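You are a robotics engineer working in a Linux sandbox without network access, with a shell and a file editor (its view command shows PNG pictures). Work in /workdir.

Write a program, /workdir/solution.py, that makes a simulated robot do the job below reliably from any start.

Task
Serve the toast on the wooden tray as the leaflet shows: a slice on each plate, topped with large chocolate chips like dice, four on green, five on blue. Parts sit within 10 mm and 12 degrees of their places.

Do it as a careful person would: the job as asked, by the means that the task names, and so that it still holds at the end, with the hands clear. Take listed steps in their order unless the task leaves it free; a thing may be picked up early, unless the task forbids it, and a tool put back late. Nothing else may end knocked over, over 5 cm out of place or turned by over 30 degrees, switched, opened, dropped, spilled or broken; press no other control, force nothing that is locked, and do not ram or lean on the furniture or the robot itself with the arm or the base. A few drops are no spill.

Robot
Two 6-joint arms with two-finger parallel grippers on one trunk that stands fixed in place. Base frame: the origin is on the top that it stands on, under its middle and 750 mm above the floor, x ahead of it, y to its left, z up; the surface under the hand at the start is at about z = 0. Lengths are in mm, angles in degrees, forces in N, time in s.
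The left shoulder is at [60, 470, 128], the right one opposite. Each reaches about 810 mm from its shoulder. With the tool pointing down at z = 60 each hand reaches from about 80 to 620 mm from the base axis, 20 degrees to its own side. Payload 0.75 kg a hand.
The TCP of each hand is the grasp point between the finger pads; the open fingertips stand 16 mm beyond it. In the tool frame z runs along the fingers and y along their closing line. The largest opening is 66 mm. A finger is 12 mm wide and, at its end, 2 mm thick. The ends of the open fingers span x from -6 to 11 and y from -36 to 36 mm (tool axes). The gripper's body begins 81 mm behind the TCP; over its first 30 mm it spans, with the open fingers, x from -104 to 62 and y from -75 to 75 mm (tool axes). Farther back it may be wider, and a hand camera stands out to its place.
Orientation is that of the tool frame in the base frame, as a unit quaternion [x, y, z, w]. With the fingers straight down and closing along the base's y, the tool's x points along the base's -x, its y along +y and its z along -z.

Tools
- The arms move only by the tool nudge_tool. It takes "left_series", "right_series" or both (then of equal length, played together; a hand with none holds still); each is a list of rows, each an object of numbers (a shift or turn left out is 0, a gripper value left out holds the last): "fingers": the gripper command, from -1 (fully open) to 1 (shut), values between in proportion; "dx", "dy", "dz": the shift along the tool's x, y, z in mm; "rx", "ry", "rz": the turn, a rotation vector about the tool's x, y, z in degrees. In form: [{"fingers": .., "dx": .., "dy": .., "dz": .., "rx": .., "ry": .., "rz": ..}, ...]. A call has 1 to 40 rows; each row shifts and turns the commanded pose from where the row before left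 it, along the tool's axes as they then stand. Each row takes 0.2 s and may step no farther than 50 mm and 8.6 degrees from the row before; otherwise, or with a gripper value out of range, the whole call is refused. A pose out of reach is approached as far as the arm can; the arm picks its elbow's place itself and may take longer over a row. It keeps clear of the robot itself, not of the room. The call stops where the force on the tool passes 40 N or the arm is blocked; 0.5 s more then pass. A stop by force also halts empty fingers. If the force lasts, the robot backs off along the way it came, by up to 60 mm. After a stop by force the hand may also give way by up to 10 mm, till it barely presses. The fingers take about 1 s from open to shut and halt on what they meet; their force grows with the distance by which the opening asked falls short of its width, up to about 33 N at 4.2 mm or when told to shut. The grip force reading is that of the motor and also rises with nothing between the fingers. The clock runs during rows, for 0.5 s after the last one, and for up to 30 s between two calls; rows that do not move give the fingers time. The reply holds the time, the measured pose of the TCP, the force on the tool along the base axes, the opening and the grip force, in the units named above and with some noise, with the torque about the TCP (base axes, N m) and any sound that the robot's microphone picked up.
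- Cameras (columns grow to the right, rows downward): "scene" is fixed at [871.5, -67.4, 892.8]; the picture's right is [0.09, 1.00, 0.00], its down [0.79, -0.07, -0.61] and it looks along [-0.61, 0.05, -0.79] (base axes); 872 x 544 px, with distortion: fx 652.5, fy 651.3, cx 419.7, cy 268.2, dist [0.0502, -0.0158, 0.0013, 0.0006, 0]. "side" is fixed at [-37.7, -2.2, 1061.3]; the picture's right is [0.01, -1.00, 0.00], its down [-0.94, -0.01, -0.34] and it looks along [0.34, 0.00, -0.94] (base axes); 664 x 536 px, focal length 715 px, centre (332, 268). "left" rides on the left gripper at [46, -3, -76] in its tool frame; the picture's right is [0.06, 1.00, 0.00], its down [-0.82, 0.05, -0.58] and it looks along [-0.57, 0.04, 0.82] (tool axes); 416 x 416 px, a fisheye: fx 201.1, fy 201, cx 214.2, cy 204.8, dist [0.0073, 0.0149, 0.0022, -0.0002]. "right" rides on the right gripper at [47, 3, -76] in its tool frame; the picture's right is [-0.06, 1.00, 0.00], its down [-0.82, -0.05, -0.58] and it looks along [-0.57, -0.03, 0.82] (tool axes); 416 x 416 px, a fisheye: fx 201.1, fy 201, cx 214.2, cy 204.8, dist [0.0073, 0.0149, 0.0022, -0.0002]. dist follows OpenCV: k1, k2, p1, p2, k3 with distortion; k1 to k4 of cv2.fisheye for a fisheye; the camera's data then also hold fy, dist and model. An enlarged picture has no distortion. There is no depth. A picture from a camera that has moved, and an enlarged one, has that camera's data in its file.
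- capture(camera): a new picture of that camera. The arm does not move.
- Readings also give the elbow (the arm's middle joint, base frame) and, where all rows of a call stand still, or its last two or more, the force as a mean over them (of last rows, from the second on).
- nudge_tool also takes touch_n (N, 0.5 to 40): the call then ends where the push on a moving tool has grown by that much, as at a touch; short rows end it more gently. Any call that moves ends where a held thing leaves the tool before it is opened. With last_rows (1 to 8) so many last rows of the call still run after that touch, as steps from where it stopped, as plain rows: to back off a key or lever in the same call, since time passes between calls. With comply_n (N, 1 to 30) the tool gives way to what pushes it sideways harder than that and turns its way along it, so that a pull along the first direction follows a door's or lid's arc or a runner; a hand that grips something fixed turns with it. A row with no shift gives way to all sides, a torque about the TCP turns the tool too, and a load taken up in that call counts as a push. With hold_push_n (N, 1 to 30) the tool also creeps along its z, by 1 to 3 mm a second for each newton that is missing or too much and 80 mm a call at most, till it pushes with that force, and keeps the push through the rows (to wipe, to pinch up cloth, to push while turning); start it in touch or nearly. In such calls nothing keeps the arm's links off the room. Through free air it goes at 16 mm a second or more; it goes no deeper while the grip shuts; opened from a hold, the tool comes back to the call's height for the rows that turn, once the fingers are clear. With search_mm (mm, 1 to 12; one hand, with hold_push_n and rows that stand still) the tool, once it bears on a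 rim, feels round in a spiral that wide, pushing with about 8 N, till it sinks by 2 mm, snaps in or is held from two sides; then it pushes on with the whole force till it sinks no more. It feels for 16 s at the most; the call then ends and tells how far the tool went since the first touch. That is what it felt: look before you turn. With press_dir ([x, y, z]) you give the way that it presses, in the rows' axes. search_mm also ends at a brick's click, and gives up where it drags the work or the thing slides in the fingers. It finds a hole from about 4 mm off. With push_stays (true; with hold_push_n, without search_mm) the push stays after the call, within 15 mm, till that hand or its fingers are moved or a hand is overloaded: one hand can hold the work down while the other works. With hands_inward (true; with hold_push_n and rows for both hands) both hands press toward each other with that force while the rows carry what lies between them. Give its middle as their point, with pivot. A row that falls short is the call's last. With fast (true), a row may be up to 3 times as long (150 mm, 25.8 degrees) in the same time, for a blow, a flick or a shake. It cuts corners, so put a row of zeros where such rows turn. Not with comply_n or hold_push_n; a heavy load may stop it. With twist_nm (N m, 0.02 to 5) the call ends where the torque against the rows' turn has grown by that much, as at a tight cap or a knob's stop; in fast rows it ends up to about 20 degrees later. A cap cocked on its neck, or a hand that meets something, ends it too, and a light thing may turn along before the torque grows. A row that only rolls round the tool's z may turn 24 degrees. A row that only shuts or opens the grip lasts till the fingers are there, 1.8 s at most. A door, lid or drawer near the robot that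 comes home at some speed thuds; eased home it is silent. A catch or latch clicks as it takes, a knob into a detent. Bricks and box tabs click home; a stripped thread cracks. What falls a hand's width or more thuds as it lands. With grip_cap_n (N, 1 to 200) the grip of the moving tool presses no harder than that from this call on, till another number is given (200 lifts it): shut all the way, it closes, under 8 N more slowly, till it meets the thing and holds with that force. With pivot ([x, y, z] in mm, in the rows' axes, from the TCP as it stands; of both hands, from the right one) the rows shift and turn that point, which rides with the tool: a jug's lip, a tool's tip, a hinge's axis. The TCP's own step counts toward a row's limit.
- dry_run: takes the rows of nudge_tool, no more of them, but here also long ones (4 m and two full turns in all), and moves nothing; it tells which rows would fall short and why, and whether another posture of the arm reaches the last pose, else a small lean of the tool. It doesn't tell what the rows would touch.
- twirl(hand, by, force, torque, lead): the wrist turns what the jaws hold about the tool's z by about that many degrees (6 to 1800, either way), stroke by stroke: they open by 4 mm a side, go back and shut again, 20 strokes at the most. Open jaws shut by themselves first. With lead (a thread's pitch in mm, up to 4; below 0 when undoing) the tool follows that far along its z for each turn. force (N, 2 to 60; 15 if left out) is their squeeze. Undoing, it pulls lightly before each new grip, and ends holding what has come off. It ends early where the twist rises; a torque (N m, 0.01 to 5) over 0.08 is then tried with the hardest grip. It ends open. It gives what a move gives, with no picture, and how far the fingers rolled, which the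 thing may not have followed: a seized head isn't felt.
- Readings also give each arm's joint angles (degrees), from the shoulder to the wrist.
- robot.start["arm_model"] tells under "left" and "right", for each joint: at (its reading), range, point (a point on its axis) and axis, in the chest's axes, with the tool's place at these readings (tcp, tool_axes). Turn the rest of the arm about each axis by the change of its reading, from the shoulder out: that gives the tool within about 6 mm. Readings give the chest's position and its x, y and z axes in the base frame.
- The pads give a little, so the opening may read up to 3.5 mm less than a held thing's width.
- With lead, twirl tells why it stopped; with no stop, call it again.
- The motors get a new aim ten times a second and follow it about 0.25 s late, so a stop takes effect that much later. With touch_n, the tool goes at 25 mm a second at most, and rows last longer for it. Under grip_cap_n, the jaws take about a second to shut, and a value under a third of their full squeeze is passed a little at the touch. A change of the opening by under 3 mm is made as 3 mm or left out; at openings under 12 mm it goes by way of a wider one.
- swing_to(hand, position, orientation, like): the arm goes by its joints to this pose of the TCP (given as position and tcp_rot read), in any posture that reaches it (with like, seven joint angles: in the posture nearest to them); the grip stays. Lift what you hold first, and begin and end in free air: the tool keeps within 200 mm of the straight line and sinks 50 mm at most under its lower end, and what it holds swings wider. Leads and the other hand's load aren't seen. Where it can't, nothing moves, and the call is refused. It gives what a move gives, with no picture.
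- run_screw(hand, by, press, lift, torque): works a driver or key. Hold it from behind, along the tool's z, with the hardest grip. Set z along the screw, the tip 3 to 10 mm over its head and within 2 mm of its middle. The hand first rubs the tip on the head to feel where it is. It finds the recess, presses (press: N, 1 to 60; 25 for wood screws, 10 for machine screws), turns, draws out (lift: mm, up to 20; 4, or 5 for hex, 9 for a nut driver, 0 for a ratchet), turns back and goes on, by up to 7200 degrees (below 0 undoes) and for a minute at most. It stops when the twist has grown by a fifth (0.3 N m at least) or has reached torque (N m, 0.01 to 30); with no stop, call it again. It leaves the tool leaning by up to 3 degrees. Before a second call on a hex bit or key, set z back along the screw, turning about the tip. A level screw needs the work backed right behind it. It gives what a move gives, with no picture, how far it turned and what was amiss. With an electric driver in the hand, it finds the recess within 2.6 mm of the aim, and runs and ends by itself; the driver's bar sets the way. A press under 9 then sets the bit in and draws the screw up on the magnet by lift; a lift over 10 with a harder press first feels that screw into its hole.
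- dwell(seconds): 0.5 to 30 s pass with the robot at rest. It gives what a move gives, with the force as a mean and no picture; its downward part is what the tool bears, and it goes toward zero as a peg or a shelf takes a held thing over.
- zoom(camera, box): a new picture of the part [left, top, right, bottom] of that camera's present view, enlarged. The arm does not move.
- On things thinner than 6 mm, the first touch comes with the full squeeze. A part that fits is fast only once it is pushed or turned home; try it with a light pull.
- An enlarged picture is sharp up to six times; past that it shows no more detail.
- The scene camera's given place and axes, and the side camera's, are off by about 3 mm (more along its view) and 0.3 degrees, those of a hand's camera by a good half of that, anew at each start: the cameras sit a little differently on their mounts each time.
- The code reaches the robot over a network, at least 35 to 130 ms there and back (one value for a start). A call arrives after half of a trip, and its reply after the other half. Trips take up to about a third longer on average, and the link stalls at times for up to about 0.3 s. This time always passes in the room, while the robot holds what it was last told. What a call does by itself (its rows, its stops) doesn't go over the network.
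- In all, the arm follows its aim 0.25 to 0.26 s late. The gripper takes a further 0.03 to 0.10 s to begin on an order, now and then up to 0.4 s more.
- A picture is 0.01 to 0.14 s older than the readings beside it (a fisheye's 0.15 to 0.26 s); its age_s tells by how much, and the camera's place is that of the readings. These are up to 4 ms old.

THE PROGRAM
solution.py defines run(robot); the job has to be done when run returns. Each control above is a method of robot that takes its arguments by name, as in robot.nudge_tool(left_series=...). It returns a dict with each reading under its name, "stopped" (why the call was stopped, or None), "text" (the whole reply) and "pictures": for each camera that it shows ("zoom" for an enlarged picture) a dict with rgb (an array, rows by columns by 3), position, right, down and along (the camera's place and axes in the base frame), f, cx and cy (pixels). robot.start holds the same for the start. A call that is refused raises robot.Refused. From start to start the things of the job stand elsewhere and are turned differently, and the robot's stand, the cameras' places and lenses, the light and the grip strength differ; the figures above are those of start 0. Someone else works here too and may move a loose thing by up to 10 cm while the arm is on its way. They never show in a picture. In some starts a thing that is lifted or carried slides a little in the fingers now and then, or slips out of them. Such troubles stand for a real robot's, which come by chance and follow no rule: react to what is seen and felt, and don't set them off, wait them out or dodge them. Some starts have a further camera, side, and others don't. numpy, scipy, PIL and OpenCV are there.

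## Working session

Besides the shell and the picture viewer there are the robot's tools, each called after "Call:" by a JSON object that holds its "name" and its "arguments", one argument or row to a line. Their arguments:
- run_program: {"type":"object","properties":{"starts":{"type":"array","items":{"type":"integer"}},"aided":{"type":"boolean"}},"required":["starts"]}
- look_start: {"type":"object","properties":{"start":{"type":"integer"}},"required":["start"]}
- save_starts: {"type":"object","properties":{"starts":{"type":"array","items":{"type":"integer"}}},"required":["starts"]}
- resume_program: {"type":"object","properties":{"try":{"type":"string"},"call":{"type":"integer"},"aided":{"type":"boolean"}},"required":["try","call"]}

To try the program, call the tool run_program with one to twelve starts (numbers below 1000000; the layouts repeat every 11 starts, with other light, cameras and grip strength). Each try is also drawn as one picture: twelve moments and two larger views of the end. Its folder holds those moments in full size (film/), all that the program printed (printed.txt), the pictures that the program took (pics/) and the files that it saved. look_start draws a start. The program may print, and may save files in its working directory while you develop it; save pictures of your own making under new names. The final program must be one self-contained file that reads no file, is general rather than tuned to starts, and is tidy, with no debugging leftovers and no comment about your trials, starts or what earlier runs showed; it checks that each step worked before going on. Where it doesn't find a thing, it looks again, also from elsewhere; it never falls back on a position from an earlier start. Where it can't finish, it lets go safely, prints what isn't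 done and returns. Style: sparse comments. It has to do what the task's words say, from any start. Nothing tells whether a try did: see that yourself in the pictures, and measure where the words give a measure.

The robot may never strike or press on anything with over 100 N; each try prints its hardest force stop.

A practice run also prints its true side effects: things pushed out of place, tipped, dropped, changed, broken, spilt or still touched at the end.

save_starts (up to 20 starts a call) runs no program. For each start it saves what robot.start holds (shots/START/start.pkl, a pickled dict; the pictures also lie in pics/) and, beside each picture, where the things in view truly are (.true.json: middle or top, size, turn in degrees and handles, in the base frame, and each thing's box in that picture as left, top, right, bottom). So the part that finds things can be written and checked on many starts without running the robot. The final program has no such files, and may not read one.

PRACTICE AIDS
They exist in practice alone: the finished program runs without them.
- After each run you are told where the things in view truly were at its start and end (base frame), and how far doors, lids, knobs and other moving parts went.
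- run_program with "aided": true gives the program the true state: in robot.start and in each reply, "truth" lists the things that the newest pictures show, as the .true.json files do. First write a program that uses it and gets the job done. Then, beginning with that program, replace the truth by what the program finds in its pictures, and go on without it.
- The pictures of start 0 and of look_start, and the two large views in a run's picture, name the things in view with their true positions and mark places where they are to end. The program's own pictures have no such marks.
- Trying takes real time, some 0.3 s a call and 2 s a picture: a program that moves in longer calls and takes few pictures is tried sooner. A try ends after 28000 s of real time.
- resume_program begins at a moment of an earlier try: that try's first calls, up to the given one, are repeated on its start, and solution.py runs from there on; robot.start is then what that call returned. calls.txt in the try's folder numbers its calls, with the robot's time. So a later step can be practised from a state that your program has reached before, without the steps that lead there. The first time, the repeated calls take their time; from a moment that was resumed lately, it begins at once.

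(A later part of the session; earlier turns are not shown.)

```bash
cd /workdir && cat src/30_vision.py src/50_scene.py src/60_room.py
```

```text
# Pictures

def silhouette(points, step):
    """Points along the outline of a convex body as seen from the origin, and their tangents."""
    rays = unit(points)
    axis = unit(rays.mean(0))
    for _ in range(60):
        worst = np.argmin(rays @ axis)
        if rays[worst] @ axis > 0.15:
            break
        axis = unit(axis + 0.1 * rays[worst])
    across = unit(np.cross(axis, np.eye(3)[np.argmin(abs(axis))]))
    flat = np.c_[rays @ across, rays @ np.cross(axis, across)]
    flat /= np.maximum(rays @ axis, 0.02)[:, None]
    order = cv2.convexHull(np.float32(1000 * flat), returnPoints=False)[:, 0]
    corners = points[np.r_[order, order[0]]]
    sides = np.diff(corners, axis=0)
    ends = np.r_[0, np.cumsum(norm(sides))]
    along = np.arange(step / 2, ends[-1], step)
    side = np.searchsorted(ends, along) - 1
    tangents = unit(sides)[side]
    return corners[side] + tangents * (along - ends[side])[:, None], tangents


def sample(image, pixels):
    pixels = np.float32(pixels)
    return cv2.remap(image, pixels[..., 0], pixels[..., 1], cv2.INTER_LINEAR)


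def camera_pose(picture):
    u, _, v = np.linalg.svd(np.c_[picture['right'], picture['down'], picture['along']])
    pose = move(*picture['position'])
    pose[:3, :3] = u @ v
    return pose


class Camera(Frame):
    def __init__(self, belief, name, pose, sigma, arm=None):
        super().__init__(belief, pose, sigma, arm)
        self.name = name
        self.white = None


class View:
    """A picture as colour maps that shadows change little."""

    def __init__(self, camera, picture):
        self.camera = camera
        self.lens = picture
        rgb = cv2.GaussianBlur(np.float32(picture['rgb']), (0, 0), 0.7)
        log = np.log(rgb + 8)
        green = log[..., 1] - (log[..., 0] + log[..., 2]) / 2
        warm = (log[..., 0] - log[..., 2]) / 2
        self.bright = rgb.max(2)
        self.glare = np.float32(rgb.min(2) > 240)
        if camera.white is None:
            table = (self.bright > 90) & (abs(green) < 0.1) & (abs(warm) < 0.25)
            camera.white = [np.median(c[table]) if table.any() else 0 for c in (green, warm)]
        self.green = green - np.float32(camera.white[0])
        self.warm = warm - np.float32(camera.white[1])
        self.glaze = self.green - np.maximum(self.warm, self.warm / 4)
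        self.inside = np.zeros(self.bright.shape, np.uint8)
        self.inside[2:-2, 2:-2] = 1
        if picture.get('model') == 'fisheye':
            rows, columns = np.indices(self.bright.shape)
            far = np.hypot(columns - picture['cx'], rows - picture['cy']) > 1.07 * picture['f']
            self.inside[far] = 0

    def colour(self, name):
        """About 1 on a thing of that colour and 0 around it."""
        if name == 'glaze':
            return np.clip(self.glaze, -0.1, 0.2) / 0.1
        if name == 'yellow':
            return np.clip(self.warm, 0, 0.7) / 0.5
        if name == 'toast':
            return np.clip(2 * self.warm - self.green, -0.3, 1.2) / 0.4
        if name == 'dark':
            return 1 - np.minimum(self.bright, 200) / 100
        return np.clip(self.warm, -0.1, 0.45) / 0.3

    def evidence(self, name):
        """From -1 where the colour is not that one to 1 where it is."""
        if name == 'glaze':
            level = (self.glaze - 0.05) / 0.04
        elif name == 'yellow':
            level = np.minimum((self.green - 0.11) / 0.05, (self.warm - 0.2) / 0.1)
        elif name == 'toast':
            level = (2 * self.warm - self.green - 0.12) / 0.12
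        elif name == 'print':
            level = (cv2.morphologyEx(self.warm, cv2.MORPH_CLOSE, np.ones((9, 9))) - 0.21) / 0.07
        else:
            level = (self.warm - 0.17) / 0.08
        return np.clip(level, -1, 1)

    def pixels(self, points):
        lens = self.lens
        k = lens.get('dist')
        if lens.get('model') == 'fisheye':
            r = np.hypot(points[:, 0], points[:, 1]) + 1e-9
            t = np.arctan2(r, points[:, 2])
            t *= np.polyval([k[3], k[2], k[1], k[0], 1], t * t)
            flat = points[:, :2] * (t / r)[:, None]
        else:
            flat = np.clip(points[:, :2] / np.maximum(points[:, 2:], 1), -5, 5)
            if k is not None:
                a, b = flat.T
                r = np.minimum(a * a + b * b, 2)
                gain = np.polyval([k[4], k[1], k[0], 1], r) + 2 * (k[2] * b + k[3] * a)
                flat = flat * gain[:, None] + r[:, None] * [k[3], k[2]]
        return flat * [lens['f'], lens.get('fy', lens['f'])] + [lens['cx'], lens['cy']]

    def cover(self, bodies, margin):
        """The pixels on convex bodies, which are given in the camera's frame."""
        mask = np.zeros_like(self.inside)
        for body in bodies:
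            if unit(body)[:, 2].max() > 0.1:
                outline = np.int32(np.round(self.pixels(silhouette(body, 4)[0])))
                cv2.fillPoly(mask, [outline], 1)
                if margin:
                    cv2.polylines(mask, [outline], True, 1, 2 * margin)
        return mask

    def outline(self, hulls, pose):
        """Outline points in the thing's frame, with their pixels and outward normals."""
        bodies = [apply(pose, hull) for hull in hulls]
        parts = []
        for body in bodies:
            points, tangents = silhouette(body, 1.0)
            pixels = self.pixels(points)
            steps = self.pixels(points + tangents) - pixels
            keep = np.diff(np.floor(np.cumsum(norm(steps)) / 3), prepend=0) > 0
            others = [other for other in bodies if other is not body]
            free = self.inside > self.cover(others, 2)
            keep &= sample(np.float32(free), pixels[None])[0] > 0.99
            parts.append((points[keep], pixels[keep], unit(steps[keep])[:, ::-1] * [1, -1]))
        points, pixels, normals = map(np.vstack, zip(*parts))
        return apply(inv(pose), points), pixels, normals


def find_edges(colour, usable, pixels, normals, reach):
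    """How far along each normal the colour falls off; NaN where it does not."""
    offsets = np.arange(-reach - 4, reach + 4.1, 0.5)
    lines = pixels[:, None] + offsets[:, None] * normals[:, None]
    taps = np.arange(-6, 7)
    kernel = -np.sign(taps) if reach > 4 else -taps * np.exp(-taps ** 2 / 10)
    kernel = np.float32(kernel / kernel[kernel > 0].sum())[None]
    fall = cv2.filter2D(sample(colour, lines), -1, kernel, borderType=cv2.BORDER_REPLICATE)
    clear = cv2.erode(sample(usable, lines), np.ones((1, 9))) > 0.99
    score = np.minimum(fall, 1.5) * (1 - 0.3 * abs(offsets) / reach)
    score[~clear | (abs(offsets) > reach)] = 0
    rows = np.arange(len(pixels))
    best = np.clip(score.argmax(1), 4, len(offsets) - 5)
    found = score[rows, best] > 0.35
    best += np.argmax([fall[rows, best + d] for d in range(-3, 4)], 0) - 3
    a, b, c = (fall[rows, best + d] for d in (-1, 0, 1))
    peak = offsets[best] + np.clip((a - c) / np.minimum(a - 2 * b + c, -1e-6), -2, 2) / 4
    return np.where(found, peak, np.nan), clear[:, len(offsets) // 2]


# Support is the share of the visible outline that edges bear out, glare counting neither way;
# count is its length in points.
Fit = collections.namedtuple('Fit', 'pose information support count')


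def fit_outline(view, thing, pose, spread, usable):
    """Fit a thing's pose in the camera's frame to the edges in the picture."""
    hulls, colour = thing.shapes(), view.colour(thing.colour)
    prior = np.linalg.inv(spread)
    shift, reach = np.zeros(6), None
    for last in range(14, -1, -1):
        points, pixels, normals = view.outline(hulls, pose @ twist(shift))
        if len(points) < 12:
            return Fit(pose, None, 0.0, 0)

        def across(v):
            return ((view.pixels(apply(pose @ twist(v), points)) - pixels) * normals).sum(1)

        slope = linearise(across, shift, range(6 - thing.symmetric))[1]
        if reach is None:
            sigma = np.sqrt(((slope @ spread) * slope).sum(1))
            reach = np.clip(np.round(2.5 * np.percentile(sigma, 80)), 5, 45)
        edges, visible = find_edges(colour, usable, pixels, normals, reach)
        found = ~np.isnan(edges)
        edges, slope = edges[found], slope[found]
        scale, step = max(reach / 4, 0.7), np.zeros(6)
        for width in (3, 2, 1.4, 1, 1):
            weight = 1 / (1 + ((edges - slope @ step) / (width * scale)) ** 2) ** 2
            weight /= scale ** 2 * max(2, weight.sum() / 60)
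            information = slope.T @ (slope * weight[:, None])
            step = np.linalg.solve(information + prior, slope.T @ (weight * edges) - prior @ shift)
        shift = shift + step
        if reach <= 3 and (abs(slope @ step) < 0.5).all():
            break
        if last < 6 or (abs(slope @ step) < reach / 3).all():
            reach = max(3, np.floor(reach * 0.6))
    common = slope.T @ weight
    information -= np.outer(common, common) / (weight.sum() + 1 / 0.3 ** 2)
    size = norm(np.vstack(hulls)).max()
    floor = np.diag(np.square([0.3] * 3 + [np.degrees(0.4 / size)] * 3))
    information = np.linalg.solve(np.eye(6) + information @ floor, information)
    credit = 0.45 * visible * sample(view.glare, pixels[None])[0]
    credit[np.flatnonzero(found)[abs(edges - slope @ step) < 1.6]] = 1
    support = credit.sum() / max(visible.sum(), 1)
    return Fit(pose @ twist(shift), information, support, visible.sum())


def search(thing, views, usable, near, reach):
    """The level pose within reach of another whose marks fit the views' colours best."""
    cell, rim, height = 5.0, 45, near[2, 3]
    spans = np.broadcast_to(reach, 2) + rim * cell
    xs, ys = (np.arange(c - span, c + span, cell) for c, span in zip(near[:2, 3], spans))
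    plane = grid(xs, ys, [height])
    maps = [np.dstack([v.evidence(thing.colour) * u, u]) for v, u in zip(views, usable)]

    @functools.cache
    def layer(level):
        total = 0
        for view, image in zip(views, maps):
            points = apply(inv(view.camera.at()), plane + [0, 0, level])
            total = total + sample(image, view.pixels(points).reshape(len(xs), len(ys), 2))
        return total[..., 0] / np.maximum(total[..., 1], 1)

    def agreement(marks):
        cells, levels = np.int32(np.round(marks[:, :2] / cell)), np.round(marks[:, 2])
        size, total = abs(cells).max(), 0
        for level in np.unique(levels):
            kernel = np.zeros((2 * size + 1,) * 2, np.float32)
            np.add.at(kernel, tuple(cells[levels == level].T + size), 1 / len(marks))
            total = total + cv2.filter2D(layer(level), -1, kernel)
        return total[rim:-rim, rim:-rim]

    best, pose = -np.inf, None
    for yaw in np.add(thing.yaws, bearing(near[:, 0])):
        score = np.min([sign * agreement(apply(Rz(yaw), m)) for m, sign in thing.template()], 0)
        if score.max() > best:
            i, j = np.unravel_index(score.argmax(), score.shape)
            best, pose = score.max(), move(xs[i + rim], ys[j + rim], height) @ Rz(yaw)
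    return pose, best


def dark_spots(shade):
    """The middles of chip-sized dark spots in a map of log brightness with 1 mm cells."""
    shade = np.pad(shade, 14, 'edge')
    core = cv2.getStructuringElement(cv2.MORPH_ELLIPSE, (15, 15))
    inner = cv2.filter2D(shade, -1, core / core.sum())
    smooth = cv2.blur(shade, (3, 3))
    steps = np.int32(np.round(ring(13, 0, 12)[:, :2]))
    around = np.sort([np.roll(smooth, step, (0, 1)) for step in steps], 0)[3]
    darkest = inner == cv2.erode(inner, core)
    spots = []
    for cell in np.argwhere((darkest & (around - inner > 0.45))[14:-14, 14:-14]) + 14:
        i, j = cell
        dark = shade[i - 11:i + 12, j - 11:j + 12] < (around[i, j] + inner[i, j]) / 2
        offsets = np.argwhere(dark) - 11
        spot = cell - 14 + offsets[norm(offsets) <= 11].mean(0)
        if all(norm(spot - other) > 10 for other in spots):
            spots.append(spot)
    return spots


def chip_misfits(view, pose):
    """How badly the outline of a chip at this pose in the camera's frame fits each way to lie."""
    rays, steps = ring(1, 0, 32), np.arange(0, 13, 0.25)
    points = apply(pose @ move(z=4), (rays[:, None] * steps[:, None]).reshape(-1, 3))
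    profiles = sample(view.bright, view.pixels(points).reshape(len(rays), -1, 2))
    dark = np.median(profiles[:, steps < 5])
    profiles = np.maximum.accumulate(profiles * (steps >= 4), 1)
    around = profiles[:, -1]
    edge = dark + 0.35 * (np.minimum(around, np.median(around)) - dark)
    rays, clear = rays[:, :2], around > 1.5 * dark + 5
    outline = (rays * 0.25 * (profiles < edge[:, None]).sum(1)[:, None])[clear]
    eye = inv(pose)[:3, 3]
    bodies = np.array([apply(lie, Chip.hulls[0]) for lie in Chip.lies])
    extents = ((bodies[..., :2] - bodies[..., 2:] * eye[:2] / eye[2]) @ rays.T).max(1)
    extents -= extents @ rays @ rays.T * 2 / len(rays)
    misses = (outline @ rays.T - extents[:, None]).max(2)
    free = np.c_[rays, np.ones(len(rays))][clear]
    misses -= misses @ free @ np.linalg.solve(free.T @ free + np.diag([0.1, 0.1, 30]), free.T)
    return np.minimum(misses ** 2, 4).sum(1) / len(rays)


# What is where

class Scene:
    def __init__(self, robot):
        self.robot = robot
        self.belief = belief = Belief()
        self.left, self.right = self.arms = [Arm(robot, belief, s) for s in ('left', 'right')]
        self.fixed = [Camera(belief, name, camera_pose(picture), [2, 2, 4, .25, .25, .25])
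                      for name, picture in robot.start['pictures'].items()
                      if name in ('scene', 'side')]
        self.tray = Tray(belief, 'tray')
        self.plates = {name: Plate(belief, name + ' plate') for name in PLATE_PLACES}
        self.dish = Dish(belief, 'dish')
        self.leaflet = Leaflet(belief, 'leaflet')
        self.rack = Rack(belief, 'rack')
        self.rack.slices = [Slice(belief, 'slice') for _ in SLICE_IN_RACK]
        for toast, pose in zip(self.rack.slices, SLICE_IN_RACK):
            toast.put(pose, np.zeros(6), self.rack)
        self.things = [self.tray, self.dish, *self.plates.values(), self.leaflet, self.rack,
                       *self.rack.slices]
        self.table = Table(belief, 'table')
        self.chip = Chip(belief, 'chip')

    def other(self, arm):
        return self.left if arm is self.right else self.right

    def present(self):
        return [t for t in self.things if t.known or t.parent is self.rack and self.rack.known]

    def view(self, camera):
        time.sleep(0.25)
        picture = self.robot.capture(camera=camera.name)['pictures'][camera.name]
        if camera.parent:
            camera.parent.adopt(camera_pose(picture) @ inv(camera.parent.mount))
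        return View(camera, picture)

    def robot_mask(self, view, margin=3):
        into = inv(view.camera.at())
        bodies = []
        for arm in self.arms:
            if arm is view.camera.parent:
                fingers = finger_pair(arm.opening, (0, 88)) + [grid((-30, 30), (-75, 75), (-81, -70))]
                bodies += [apply(into @ arm.at(), body) for body in fingers]
            else:
                bodies += [apply(into @ T, grid(*zip(*box))) for T, box in arm.boxes()]
        return view.cover(bodies, margin)

    def unhidden(self, view, hidden_by):
        into = inv(view.camera.at())
        bodies = [apply(into @ t.at(), hull) for t in hidden_by for hull in t.shapes()]
        return view.inside > (view.cover(bodies, 4) | self.robot_mask(view))

    def usable(self, view, hidden_by):
        return np.float32(self.unhidden(view, hidden_by) & (view.bright > 35))

    def over(self, thing):
        return [t for t in self.things if t.known and t is not thing
                and (t.held(), t.rank) >= (thing.held(), thing.rank)]

    def beside(self, thing):
        return [t for t in self.things
                if t.known and t is not thing and not isinstance(t, thing.lies_on)]

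    def sight_fingers(self, view):
        """The fingertips tell how the camera sits on its mount."""
        arm = view.camera.parent
        tips = Thing(self.belief, 'fingertips')
        tips.hulls, tips.colour = finger_pair(arm.opening, (0, 60)), 'dark'
        tips.put(arm.at(), np.zeros(6), arm)
        into = inv(view.camera.at()) @ arm.at()
        roots = view.cover([apply(into, f) for f in finger_pair(arm.opening, (50, 88))], 10)
        self.measure(view, tips, np.float32(view.inside > roots))

    def measure(self, view, thing, usable=None):
        """Fit a thing's outline: True if it is borne out, False if not, None if out of sight."""
        belief, camera = self.belief, view.camera
        states = camera.states() | thing.states()

        def miss(x):
            return untwist(inv(pose) @ inv(camera.at(x)) @ thing.at(x))

        pose = inv(camera.at()) @ thing.at()
        spread = belief.spread(miss, states)[1] + np.diag(np.square([2, 2, 2, .7, .7, .7]))
        if usable is None:
            usable = self.usable(view, self.over(thing))
        fit = fit_outline(view, thing, pose, spread, usable)
        if fit.count < 25:
            return None
        if fit.support < 0.85 and not thing.held():
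            fit = self.refit(view, thing, fit, spread, usable)
        if fit.support < 0.55:
            return False if fit.support < 0.35 else None
        pose = fit.pose
        if belief.surprise(miss, states, fit.information) > 30:
            belief.loosen(thing.index, np.full(6, 10) if thing.held() else thing.play)
            if camera.parent:
                belief.loosen(camera.parent.drift, 2 * DRIFT)
        belief.fuse(miss, states, fit.information)
        if isinstance(thing, Plate):
            pixels = view.pixels(apply(pose, thing.marks[::10]))[None]
            hues = sample(view.green + view.warm, pixels)[sample(usable, pixels) > 0.99]
            thing.hues += hues.tolist()
        return True

    def refit(self, view, thing, fit, spread, usable):
        """Try again with more leeway, and then wherever nearby the thing may have been moved to."""
        free = self.usable(view, self.beside(thing))
        moved, score = search(thing, [view], [free], thing.at(), 50 if thing.parent else 130)
        for pose in [thing.at()] * int(fit.support < 0.55) + [moved] * int(score > 0.3):
            other = fit_outline(view, thing, inv(view.camera.at()) @ pose,
                                spread + np.diag(np.square(thing.play / 2 + ASKEW / 4)), usable)
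            better = other.support * other.count > max(40, 1.1 * fit.support * fit.count)
            if better and other.support > max(0.75, fit.support + 0.12):
                thing.put(pose, thing.play, thing.parent)
                return other
        return fit

    def back_in_rack(self, toast, views):
        """A slice that slips out as it is lifted stands in its slot again."""
        slot = self.rack.at() @ SLICE_IN_RACK[self.rack.slices.index(toast)]
        spread = np.diag(np.square([8, 2, 2, 1, 1, 4]))
        fits = {view: fit_outline(view, toast, inv(view.camera.at()) @ slot, spread,
                                  self.usable(view, self.over(toast))) for view in views}
        credit = {view: (fit.support - 0.7) * fit.count for view, fit in fits.items()}
        if sum(credit.values()) > 8:
            view = max(views, key=credit.get)
            toast.put(view.camera.at() @ fits[view].pose, np.zeros(6), self.rack)
        return toast.parent is self.rack

    def find(self, thing, views):
        """Search the views for a thing, anywhere on the table."""
        if thing in self.rack.slices and self.back_in_rack(thing, views):
            return True
        if thing is self.leaflet:
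            views = [v for v in views if v.camera.at()[0, 3] < self.tray.at()[0, 3] + 100]
        usable = [self.usable(view, self.beside(thing)) for view in views]
        height = 5 * thing.handled - min(0, thing.hulls[0][:, 2].min())
        middle = move(290, 0, height) @ Rz(bearing(thing.at()[:, 0]))
        pose, score = search(thing, views, usable, middle, (390, 560))
        if score > 0.45:
            thing.put(pose, thing.play + ASKEW * thing.handled)
            verdicts = [thing is self.leaflet or self.measure(view, thing) for view in views]
            thing.known = verdicts.count(True) > verdicts.count(False)
        return thing.known

    def chips_in(self, view, surface):
        """The chips that a view shows on a surface, and a test of what it shows at all."""
        outline = surface.hulls[0]
        low, high = outline.min(0)[:2] - 12, outline.max(0)[:2] + 12
        axes = *map(np.arange, low, high), [surface.floor + 4]
        points = apply(inv(view.camera.at()) @ surface.at(), grid(*axes))
        pixels = view.pixels(points).reshape(len(axes[0]), -1, 2)
        tall = [t for t in self.over(surface) if t.held() or t.rank >= Rack.rank]
        shown = np.uint8(sample(np.float32(self.unhidden(view, tall)), pixels) > 0.99)
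        shown = cv2.erode(shown, cv2.getStructuringElement(cv2.MORPH_ELLIPSE, (15, 15)))
        on_top = [t.corners(inv(surface.at()) @ t.at()) for t in self.over(surface) if not t.held()]

        def in_sight(chip):
            return within(outline, chip) and shown[tuple(np.int32(chip[:2] - low))]

        spots = dark_spots(np.log(sample(view.bright, pixels) + 8))
        found = filter(in_sight, (surface.ground(low + spot) for spot in spots))
        return [chip for chip in found if not any(within(t, chip) for t in on_top)], in_sight

    def sight_chips(self, view, surface):
        found, in_sight = self.chips_in(view, surface)
        surface.chips = found + [chip for chip in surface.chips if not in_sight(chip)
                                 and all(norm(chip - other) > 15 for other in found)]

    def sight_strays(self, views, surface):
        """From afar, a chip counts only if most of the views that show its place agree."""
        sightings = [self.chips_in(view, surface) for view in views]
        spots = [chip for found, _ in sightings for chip in found]
        surface.chips = []
        for spot in spots:
            same = [other for other in spots if norm(other - spot) < 12]
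            chances = sum(bool(in_sight(spot)) for _, in_sight in sightings)
            if len(same) > max(1, chances / 2) and all(norm(spot - c) > 15 for c in surface.chips):
                surface.chips.append(np.mean(same, 0))

    def look(self, camera):
        view = self.view(camera)
        seen = {t: self.measure(view, t) for t in self.things if t.known and t is not self.leaflet}
        return view, seen


# Ways through the room

GROUND, KEEP_OUT = 'ground', 'keep out'
FIXTURES = [(GROUND, solid(move(z=-500), (2000, 2000, 500))),
            ('stand', solid(move(z=50), (50, 50, 50), 50)),
            ('stand', solid(move(-20, 0, 500), (50, 32, 500), 30))]
FIXTURES += [(kind, solid(move(60, y, z), (r, r, z), r)) for y in (-470, 470) for kind, r, z in
             (('shoulder', 100, 10), ('shoulder', 75, 85), (KEEP_OUT, 130, 12), (KEEP_OUT, 100, 90))]
FIXTURES += [('wall', solid(move(y=y), (2000, 100, 2000))) for y in (-705, 780)]
SAFE_GAP = 8.0


class Room:
    """The room as an arm meets it. Its fingers and its load may touch what is named."""

    def __init__(self, scene, arm, opening, touching=(), without=(), load=None):
        self.arm = arm
        items = list(FIXTURES)
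        for thing in scene.present():
            if thing.parent is not arm and thing not in without:
                items += [(thing, (thing.at() @ T, half, r)) for T, half, r in thing.solids]
        if scene.tray.known:
            items.append((GROUND, solid(scene.tray.at(), (170, 90, TRAY_FLOOR))))
        for T, (low, high) in scene.other(arm).boxes():
            items.append(('arm', solid(T @ move(*np.add(low, high) / 2),
                                       np.subtract(high, low) / 2 + 20)))
        self.into = np.array([inv(s[0]) for _, s in items])
        self.radius = np.array([[s[2]] for _, s in items])
        self.core = np.array([s[1] for _, s in items]) - self.radius * [1, 1, 0]
        load = np.zeros((0, 3)) if load is None else load
        fingers = np.vstack(finger_pair(opening, (0, 7, 14, 21, 28, 36, 45, 60, 75)))
        self.points = np.vstack([load, fingers, HAND_POINTS])
        self.allowance = np.zeros((len(items), len(self.points) + sum(map(len, LINK_POINTS))))
        self.allowance[:, len(load):len(load) + len(fingers)] = SAFE_GAP - 1
        self.allowance[[owner in touching for owner, _ in items], :len(load) + len(fingers)] = 1e3
        self.allowance[[owner == KEEP_OUT for owner, _ in items], :len(load)] = 1e3

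    def distances(self, points):
        local = points @ self.into[:, :3, :3].transpose(0, 2, 1) + self.into[:, None, :3, 3]
        x, y, z = (abs(local) - self.core[:, None]).transpose(2, 0, 1)

        def corner(a, b):
            return np.hypot(np.maximum(a, 0), np.maximum(b, 0)) + np.minimum(np.maximum(a, b), 0)

        return corner(corner(x, y) - self.radius, z)

    def clearance(self, q):
        upper, fore, tool = self.arm.links(q)
        points = np.vstack([apply(tool, self.points), apply(upper, LINK_POINTS[0]),
                            apply(fore, LINK_POINTS[1])])
        return (self.distances(points) + self.allowance).min()

    def ease(self, *poses):
        """From 0 where a pose cannot be taken to 1 where hand and joints have room to spare."""
        angles = [self.arm.joints(pose) for pose in poses]
        bend = min(80 - np.ptp(angles, axis=0).max(), *map(joint_room, angles))
        if bend <= 0:
            return 0.0
        gap = max(0, min(map(self.clearance, angles)) - SAFE_GAP)
        return (1 - math.exp(-bend / 10)) * (1 - math.exp(-gap / 8))

    def sweep(self, start, end, step):
        """About the shoulder, changing height, reach and lean evenly."""
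        arm = self.arm
        a, b = (bearing((pose - arm.base)[:3, 3]) for pose in (start, end))
        first, last = (Rz(-c) @ inv(arm.base) @ pose for c, pose in ((a, start), (b, end)))
        shift, spin = last[:3, 3] - first[:3, 3], untwist(inv(first) @ last)[3:]
        arc = np.radians(b - a) * norm(first[:2, 3] + last[:2, 3]) / 2
        count = 1 + int(max(np.hypot(arc, norm(shift)), 5 * (norm(spin) + abs(b - a))) / step)
        return [arm.joints(arm.base @ Rz(a + t * (b - a)) @ move(*t * shift) @ first
                           @ twist(np.r_[0, 0, 0, t * spin])) for t in eased(count)]

    def unwind(self, start, end, step):
        a, b = self.arm.joints(start), self.arm.joints(end)
        count = 1 + int(norm((b - a) * [9, 7, 7, 5, 5, 5]) / step)
        return [a + t * (b - a) for t in eased(count)]

    def detour(self, via, start, end, step):
        return self.unwind(start, via, step) + self.unwind(via, end, step)

    def route(self, start, end, step):
        """The lowest clear way: up, across and down."""
        arm = self.arm
        ends = [arm.joints(start), arm.joints(end)]
        gaps = [min(SAFE_GAP, self.clearance(q) - 1) for q in ends]
        bend = min(0, *map(joint_room, ends)) - 3
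        ways = list(itertools.product((0, 70, 110, 160, 220, 280, 340), (self.sweep, self.unwind)))
        for height, q, roll, fold in itertools.product((0, 140), ends, ends, (-20, 10, -50)):
            via = arm.links(np.r_[q[0], fold, 70 - fold, roll[3:]])[2]
            ways.append((height, functools.partial(self.detour, via)))
        best, most = None, -12
        for height, across in ways:
            a, b = (move(z=max(0, height - pose[2, 3])) @ pose for pose in (start, end))
            legs = [arm.line(start, a, step), across(a, b, step), arm.line(b, end, step)]
            path = sum(legs, [])
            jump = abs(np.diff(ends[:1] + path, axis=0)).max()
            if min(map(joint_room, path)) < bend or jump > 25:
                continue
            spare = min(gain * (self.clearance(q) - gap) for leg, gap, gain in
                        zip(legs, (gaps[0], 20, gaps[1]), (3, 1, 3)) for q in leg)
            if spare >= 0:
                return path
            if spare > most:
                best, most = path, spare
        return best


def joint_room(q):
    return min((q - JOINT_LOW).min(), (JOINT_HIGH - q).min())
```

```bash
cd /workdir && sed -n 1,400p src/70_job.py
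```

```text
# The job

# For the left hand; the right one mirrors them.
REST = ((300, 440, 300), 0, 0)
LOOKOUTS = [((240, 250, 330), -70, 0), ((200, 200, 330), -25, 32), ((330, 360, 330), -20, 0),
            ((90, 230, 330), -85, 0), ((350, 200, 300), -45, 15)]
# Where the hand stands to look at a thing, in its own axes.
OVERHEAD, SIDELONG = (-25, 0, -100), [(-32, -90, -70), (-32, 90, -70)]
TOLERANCE, TURN_TOLERANCE = 10.0, 12.0
ATTEMPTS = 7

# A way to pick or place: how easy it is, tool poses in free air before and after, and its terms.
Option = collections.namedtuple('Option', 'ease before after terms')
Goal = collections.namedtuple('Goal', 'text miss limit step')
Plan = collections.namedtuple('Plan', 'merit arm pick place', defaults=(0.0, None, None, None))


def best(plans):
    return max(plans, key=lambda plan: plan.merit, default=Plan())


class Hands(Scene):
    """Moving, looking and holding, whatever the thing."""

    def go(self, arm, pose, opening=None):
        arm.sync()
        load = arm.load.corners(inv(arm.at()) @ arm.load.at()) if arm.load else None
        room = Room(self, arm, max(arm.opening, opening or 0), load=load)
        path = room.route(arm.at(), pose, 16 if arm.load else 26)
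        if path is None:
            raise Trouble(f'the {arm.side} arm has no clear way')
        arm.follow(path, opening)

    def station(self, spot, arms=None):
        (x, y, z), heading, lean = spot
        for arm in sorted(arms or self.arms, key=lambda arm: arm.sign * arm.at()[1, 3]):
            pose = aimed((x, y * arm.sign, z), heading * arm.sign, lean)
            if not arm.load and norm(untwist(inv(pose) @ arm.at())) > 25:
                self.go(arm, pose, FULLY_OPEN)

    def tour(self):
        """What all cameras show from one lookout after another."""
        for spot in LOOKOUTS:
            with contextlib.suppress(Trouble):
                self.station(spot)
            yield zip(*map(self.look, self.fixed + [arm.camera for arm in self.arms]))

    def survey(self):
        """Look till every thing has been seen."""
        unseen = [t for t in self.things if t.parent is not self.rack and not t.held()]
        needless = [self.leaflet] + [self.rack] * (not self.rack.filled())
        unseen = [t for t in unseen if not (t.known and t in needless)]
        for count, (views, verdicts) in enumerate(self.tour()):
            for thing in list(unseen):
                verdict = [seen.get(thing) for seen in verdicts]
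                if not any(verdict) and False in verdict:
                    thing.known = False
                ready = not thing.known and (count or thing.rank < Rack.rank)
                if any(verdict) or ready and self.find(thing, views):
                    unseen.remove(thing)
            if not unseen:
                return
        missing = [thing.name for thing in unseen if not thing.known and thing not in needless]
        if missing:
            raise Trouble('not found: ' + ', '.join(missing))

    def confirm(self, camera, *needed):
        """Look for the needed things; where this camera cannot tell, the fixed ones decide."""
        view, seen = self.look(camera)
        for thing in needed:
            sights = itertools.chain([seen], (self.look(other)[1] for other in self.fixed))
            if not next((s[thing] for s in sights if s.get(thing) is not None), thing.sure()):
                raise Trouble(f'the {thing.name} is not where it should be')
        return view

    def see(self, camera, *needed):
        """Look, and make sure that nothing has been moved."""
        before = {t: t.at() for t in self.things if t.known and not t.held()}
        view = self.confirm(camera, *needed)
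        for thing, pose in before.items():
            if norm((thing.at() - pose)[:3, 3]) > 15:
                raise Trouble(f'the {thing.name} has moved')
        return view

    def inspect(self, arm, surface, offset=OVERHEAD):
        """Look at a thing and the chips on it from above."""
        arm.slide(up(arm.at(), max(0, 80 - arm.at()[2, 3])))
        room, middle = Room(self, arm, FULLY_OPEN), surface.at()[:3, 3]
        heading = bearing(middle - arm.base[:3, 3])
        poses = {lean + more: back(aimed(middle, heading, lean) @ move(*offset), more)
                 for lean in (0, 10, 20, 30) for more in (0, 35, 70)}
        self.go(arm, poses[max(poses, key=lambda k: room.ease(poses[k]) * 0.98 ** k)], FULLY_OPEN)
        view = self.confirm(arm.camera, surface)
        self.sight_chips(view, surface)
        return view

    def examine(self, arm, surface):
        """Tell from three views which chips lie on their sides, and which way they point."""
        sights = []
        for offset in (*SIDELONG, OVERHEAD):
            view = self.inspect(arm, surface, offset)
            into = inv(arm.camera.at()) @ surface.at()
            sights += [(chip, chip_misfits(view, into @ move(*chip)))
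                       for chip in self.chips_in(view, surface)[0]]
        surface.toppled = []
        for chip in surface.chips:
            misfits = [misfit for other, misfit in sights if norm(other - chip) < 8]
            if len(misfits) > 1:
                misfit = np.sqrt(np.mean(misfits, 0))
                if misfit[0] - misfit.min() > 0.07:
                    surface.toppled.append((chip, bearing(surface.at() @ Chip.lies[misfit.argmin()][:, 2])))

    def transfer(self, arm, thing, picks, places):
        """The best pair of a pick and a place that clear ways lead to."""
        def merit(pair):
            way = arm.joints(pair[0].after) - arm.joints(pair[1].before)
            return pair[0].ease * pair[1].ease * math.exp(-norm(way) / 600)

        pairs = [(a, b) for a in picks if a.ease for b in places if b.ease]
        pairs.sort(key=merit)
        for _ in range(10):
            if not pairs:
                break
            pick, place = pairs.pop()
            loaded = Room(self, arm, 15, without=[thing], load=thing.corners(inv(pick.terms)))
            if not arm.load and not Room(self, arm, FULLY_OPEN).route(arm.at(), pick.before, 40):
                pairs = [pair for pair in pairs if pair[0] is not pick]
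            elif loaded.route(pick.after, place.before, 40):
                return Plan(merit((pick, place)), arm, pick, place)
        return Plan()

    def approach(self, thing, planner, opening):
        self.station(REST)
        plan = planner()
        if not plan.merit:
            raise Trouble(f'the {thing.name} cannot be reached')
        self.go(plan.arm, plan.pick.before, opening)
        return plan.arm, plan.pick.terms

    def pinch(self, arm, thing, widths, openings=(0,), force=200):
        """Shut to one opening after another till the thing is held."""
        wide = arm.opening
        for opening in openings:
            arm.fingers(opening, force)
            if arm.hold() > 0.7 and widths[0] < arm.opening < widths[1]:
                arm.load, thing.handled = thing, True
                return
            arm.fingers(wide)
        raise Trouble(f'the fingers missed the {thing.name}')

    def lift(self, arm, height):
        arm.slide(up(arm.at(), height), 8)
        if not arm.holding():
            raise Trouble(f'the {arm.load.name} has not come along')

    def carry(self, arm, places):
        """Take the load to the best of the places."""
        held = Option(1.0, arm.at(), arm.at(), inv(arm.load.at()) @ arm.at())
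        plan = self.transfer(arm, arm.load, [held], places)
        if not plan.merit:
            raise Trouble(f'the {arm.load.name} cannot be brought to its place')
        self.go(arm, plan.place.before)
        if not arm.holding():
            raise Trouble(f'the {arm.load.name} has slipped out')
        return plan.place.terms

    def release(self, arm):
        """Open the fingers where they are; what they held has to be found anew."""
        arm.fingers(min(FULLY_OPEN, arm.opening + 14))
        if arm.load:
            arm.load.put(arm.load.at(), np.zeros(6))
            arm.load.known, arm.load = False, None

    def withdraw(self, arm):
        """Get a hand away from the things after a step was broken off."""
        if (arm.hold() < 0.5 or not arm.load) and arm.opening < 17:
            self.release(arm)
        room = Room(self, arm, arm.opening)
        for distance, height in ((0 if arm.load else 30, 0), (0, 40), (0, 40)):
            pose = up(back(arm.at(), distance), height)
            if room.clearance(arm.angles()) > 60:
                break
            if joint_room(arm.joints(pose)) > -5:
                arm.slide(pose, 8)
            else:
                arm.follow([arm.angles() - [0, rise, 0, 0, 0, 0] for rise in range(1, 6)])

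    def let_go(self, arm):
        """Set a load down on whatever is below it."""
        if arm.load:
            room = Room(self, arm, arm.opening, load=arm.load.corners(inv(arm.at()) @ arm.load.at()))
            poses = [up(arm.at(), -depth) for depth in range(0, 600, 3)]
            arm.slide(next(pose for pose in poses if room.clearance(arm.joints(pose)) < 3), 6)
            self.release(arm)
        self.withdraw(arm)


class Job(Hands):
    def __init__(self, robot):
        super().__init__(robot)
        self.end = 0
        self.served = {}
        self.attempts = collections.Counter()
        self.accepted = set()

    # Plates

    def plate_place(self, name):
        return self.tray.at() @ Rz(self.end) @ move(PLATE_PLACES[name], 0, TRAY_FLOOR)

    def plate_miss(self, name):
        plate = self.plates[name]
        if not plate.known or plate.held():
            return math.inf
        off = inv(self.plate_place(name)) @ plate.at()
        return max(norm(off[:3, 3]) / TOLERANCE, tilt(off) / TURN_TOLERANCE)

    def plate_offset(self, name):
        return (self.plate_place(name) - self.plates[name].at())[:2, 3]

    def rim_options(self, arm, plate, pose, grip, shift=(0, 0)):
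        room = Room(self, arm, RIM_OPENING, touching=(GROUND, plate), without=[plate])
        options = []
        for heading in range(0, 360, 10):
            tool = pose @ Rz(heading) @ grip
            outside = up(back(tool, 45), 70)
            ease = room.ease(tool, move(*shift) @ tool, back(tool, 15), up(tool, 55), outside)
            options.append(Option(ease, outside, up(tool, 55), Rz(heading) @ grip))
        return options

    def plate_places(self, arm, name, grip):
        options = self.rim_options(arm, self.plates[name], self.plate_place(name), grip)
        return [option._replace(before=option.after) for option in options]

    def plan_plate(self, name, shift=(0, 0)):
        plate = self.plates[name]
        return best(self.transfer(arm, plate, self.rim_options(arm, plate, plate.at(), grip, shift),
                                  self.plate_places(arm, name, grip))
                    for arm in self.arms for grip in map(rim_grip, (90, -90)))

    def grip_plate(self, name, shift):
        plate = self.plates[name]
        arm, grip = self.approach(plate, lambda: self.plan_plate(name, shift), RIM_OPENING)
        self.see(arm.camera, plate)
        arm.slide(back(plate.at() @ grip, 40))
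        arm.arrive(back(plate.at() @ grip, 24), 1.5)
        self.see(arm.camera, plate)
        arm.slide(back(plate.at() @ grip, 17))
        arm.arrive(plate.at() @ grip, 3)
        self.pinch(arm, plate, (1, 8))
        arm.grip = grip
        return arm

    def lift_plate(self, arm, plate):
        droop = about(apply(arm.at(), PINCH), 17 * unit(np.cross([0, 0, 1], arm.at()[:3, 2])))
        plate.put(droop @ plate.at(), [3, 3, 6, 4, 4, 0], arm)
        self.lift(arm, 55)
        self.see(arm.camera, plate)

    def bring_plate(self, arm, name):
        plate = self.plates[name]
        grip = self.carry(arm, self.plate_places(arm, name, arm.grip))
        for camera in self.fixed:
            self.see(camera)
        self.belief.loosen(plate.index, [3, 3, 3, 3, 3, 0])
        self.see(arm.camera, plate)
        droop = tilt(plate.at()) * unit(np.cross(plate.at()[:3, 2], [0, 0, 1]))
        level = about(apply(arm.at(), PINCH), droop) @ plate.at()
        slip = (level - arm.at() @ inv(grip))[:2, 3]
        tool = move(*at_most(4, slip) - slip) @ self.plate_place(name) @ grip
        arm.settle(up(tool, 45), 1.5)
        arm.arrive(up(tool, 2), 2)
        plate.put(self.plate_place(name), [5, 5, 1, 1, 1, 0], self.tray)

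    def seat_plate(self, arm, name):
        """Slide a plate that is gripped and stands on the tray to its place, and let go."""
        plate, arm.load = self.plates[name], None
        for left in (2, 1, 0):
            arm.settle(move(*self.plate_offset(name)) @ arm.at(), 1.2)
            arm.relax()
            arm.fingers(16)
            plate.put(self.plate_place(name), [5, 5, 0.5, 0.3, 0.3, 0], self.tray)
            self.see(arm.camera)
            if not left or norm(self.plate_offset(name)) < 3:
                break
            arm.fingers(0, 200)
            arm.hold()
        arm.slide(up(back(arm.at(), 2), 4), opening=28)
        arm.slide(back(arm.at(), 40), 8)
        arm.slide(up(arm.at(), 60))
        self.see(arm.camera, plate)

    def set_plate(self, name):
        plate = self.plates[name]
        nearby = self.plate_miss(name) < (6 if name in self.served else 2)
        arm = plate.parent
        if not plate.held():
            arm = self.grip_plate(name, self.plate_offset(name) * nearby)
            if not nearby:
                self.lift_plate(arm, plate)
        if not nearby:
            self.bring_plate(arm, name)
        self.seat_plate(arm, name)

    # Slices

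    def slice_place(self, name):
        """The middle of the plate as it stands, a little toward its place on the tray."""
        off = -self.plate_offset(name)
        return move(*off - at_most(3, 0.4 * off), SLICE_ON_PLATE) @ self.plate_place(name)

    def slice_miss(self, name):
        toast = self.served.get(name)
        if not toast or not toast.known or toast.held():
            return math.inf
        off = untwist(inv(up(self.plate_place(name), SLICE_ON_PLATE)) @ toast.at())
        on_plate = norm((toast.at() - self.plates[name].at())[:2, 3])
        return max(norm(off[:3]) / TOLERANCE, on_plate / TOLERANCE, norm(off[3:]) / TURN_TOLERANCE)

    def slice_places(self, arm, name, toast, grip):
        narrow, wide = (Room(self, arm, opening, (GROUND, self.plates[name]), [toast])
                        for opening in (15, FULLY_OPEN))
        options = []
        for face, slope in itertools.product((0, 180), (37, 45, 53)):
            stood, *open_poses = [self.slice_place(name) @ pose
                                  for pose in laying(Ry(face) @ grip, slope)]
            ease = min(narrow.ease(stood, up(stood, 40)), wide.ease(stood, *open_poses))
            options.append(Option(ease * (1.3 - slope / 100), up(stood, 40), None, (face, slope)))
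        return options

    def plan_slice(self, name, toast):
        plans = []
        for arm in self.arms:
            room = Room(self, arm, 30, without=[toast])
            for side, roll in itertools.product(range(-90, 91, 15), (0, 180)):
                grip = face_grip(side, roll)
                tool = toast.at() @ grip
                ease = room.ease(tool, back(tool, 70), up(tool, 60))
                ease *= math.cos(math.radians(wrap(4 * side) / 4)) ** 3
                if ease:
                    pick = Option(ease, back(tool, 70), up(tool, 60), grip)
                    places = self.slice_places(arm, name, toast, grip)
                    plans.append(self.transfer(arm, toast, [pick], places))
        return best(plans)

    def pick_slice(self, name, slices):
        self.station(REST)
        plans = {toast: self.plan_slice(name, toast) for toast in slices}
        toast = max(plans, key=lambda t: plans[t].merit)
        arm, grip = self.approach(toast, lambda: plans[toast], 30)
        landmark = toast if toast.known else self.rack
        self.see(arm.camera, landmark)
        arm.arrive(back(toast.at() @ grip, 32), 2)
        self.see(arm.camera, landmark)
        arm.arrive(toast.at() @ grip, 1)
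        self.pinch(arm, toast, (8, 14), SOFT_OPENINGS)
        toast.put(toast.at(), [2, 2, 1, 2, 2, 2], arm)
        toast.known, self.served[name] = True, toast
        self.lift(arm, 60)

    def lay_slice(self, name):
        toast = self.served[name]
        arm = toast.parent
        face, slope = self.carry(arm, self.slice_places(arm, name, toast, inv(toast.at()) @ arm.at()))
        toast.put(toast.at() @ Ry(face), [4, 4, 1, 1.5, 1.5, 4], arm)
        for camera in [arm.camera] + self.fixed:
            self.see(camera)
        stood, *open_poses = [self.slice_place(name) @ pose
                              for pose in laying(inv(toast.at()) @ arm.at(), slope)]
        arm.arrive(up(stood, 3), 2)
        arm.fingers(22)
        arm.load = None
        toast.put(self.slice_place(name), toast.play, self.tray)
        arm.fingers(FULLY_OPEN)
        for pose in open_poses:
            arm.slide(pose, 6)
        self.inspect(arm, toast)

    def push_slice(self, name):
        """Push a slice to its place on the plate, from the side where that gains most."""
        toast = self.served[name]
        tips = TIP + np.outer([-1, 1], [0, PUSH_OPENING / 2, 0])

        def stroke(touch, outward):
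            return toast.at() @ move(*5 * outward) @ touch, self.slice_place(name) @ touch

        def plans():
            for arm in self.arms:
                room = Room(self, arm, PUSH_OPENING, (GROUND, self.plates[name], toast))
                for side, lean, roll in itertools.product(
                        range(0, 360, 90), (-20, 0, 12, 25, 40), (0, 180)):
                    touch, outward = edge_touch(side, lean, roll)
                    start, end = stroke(touch, outward)
                    ways = apply(touch, tips) - apply(inv(toast.at()) @ end, tips)
                    ease = room.ease(start, end, up(start, 50)) * (1 - abs(lean - 10) / 60)
                    yield Plan(max(0, *ways @ outward) * ease ** 0.3, arm,
                               Option(ease, up(start, 50), None, (touch, outward)))
```

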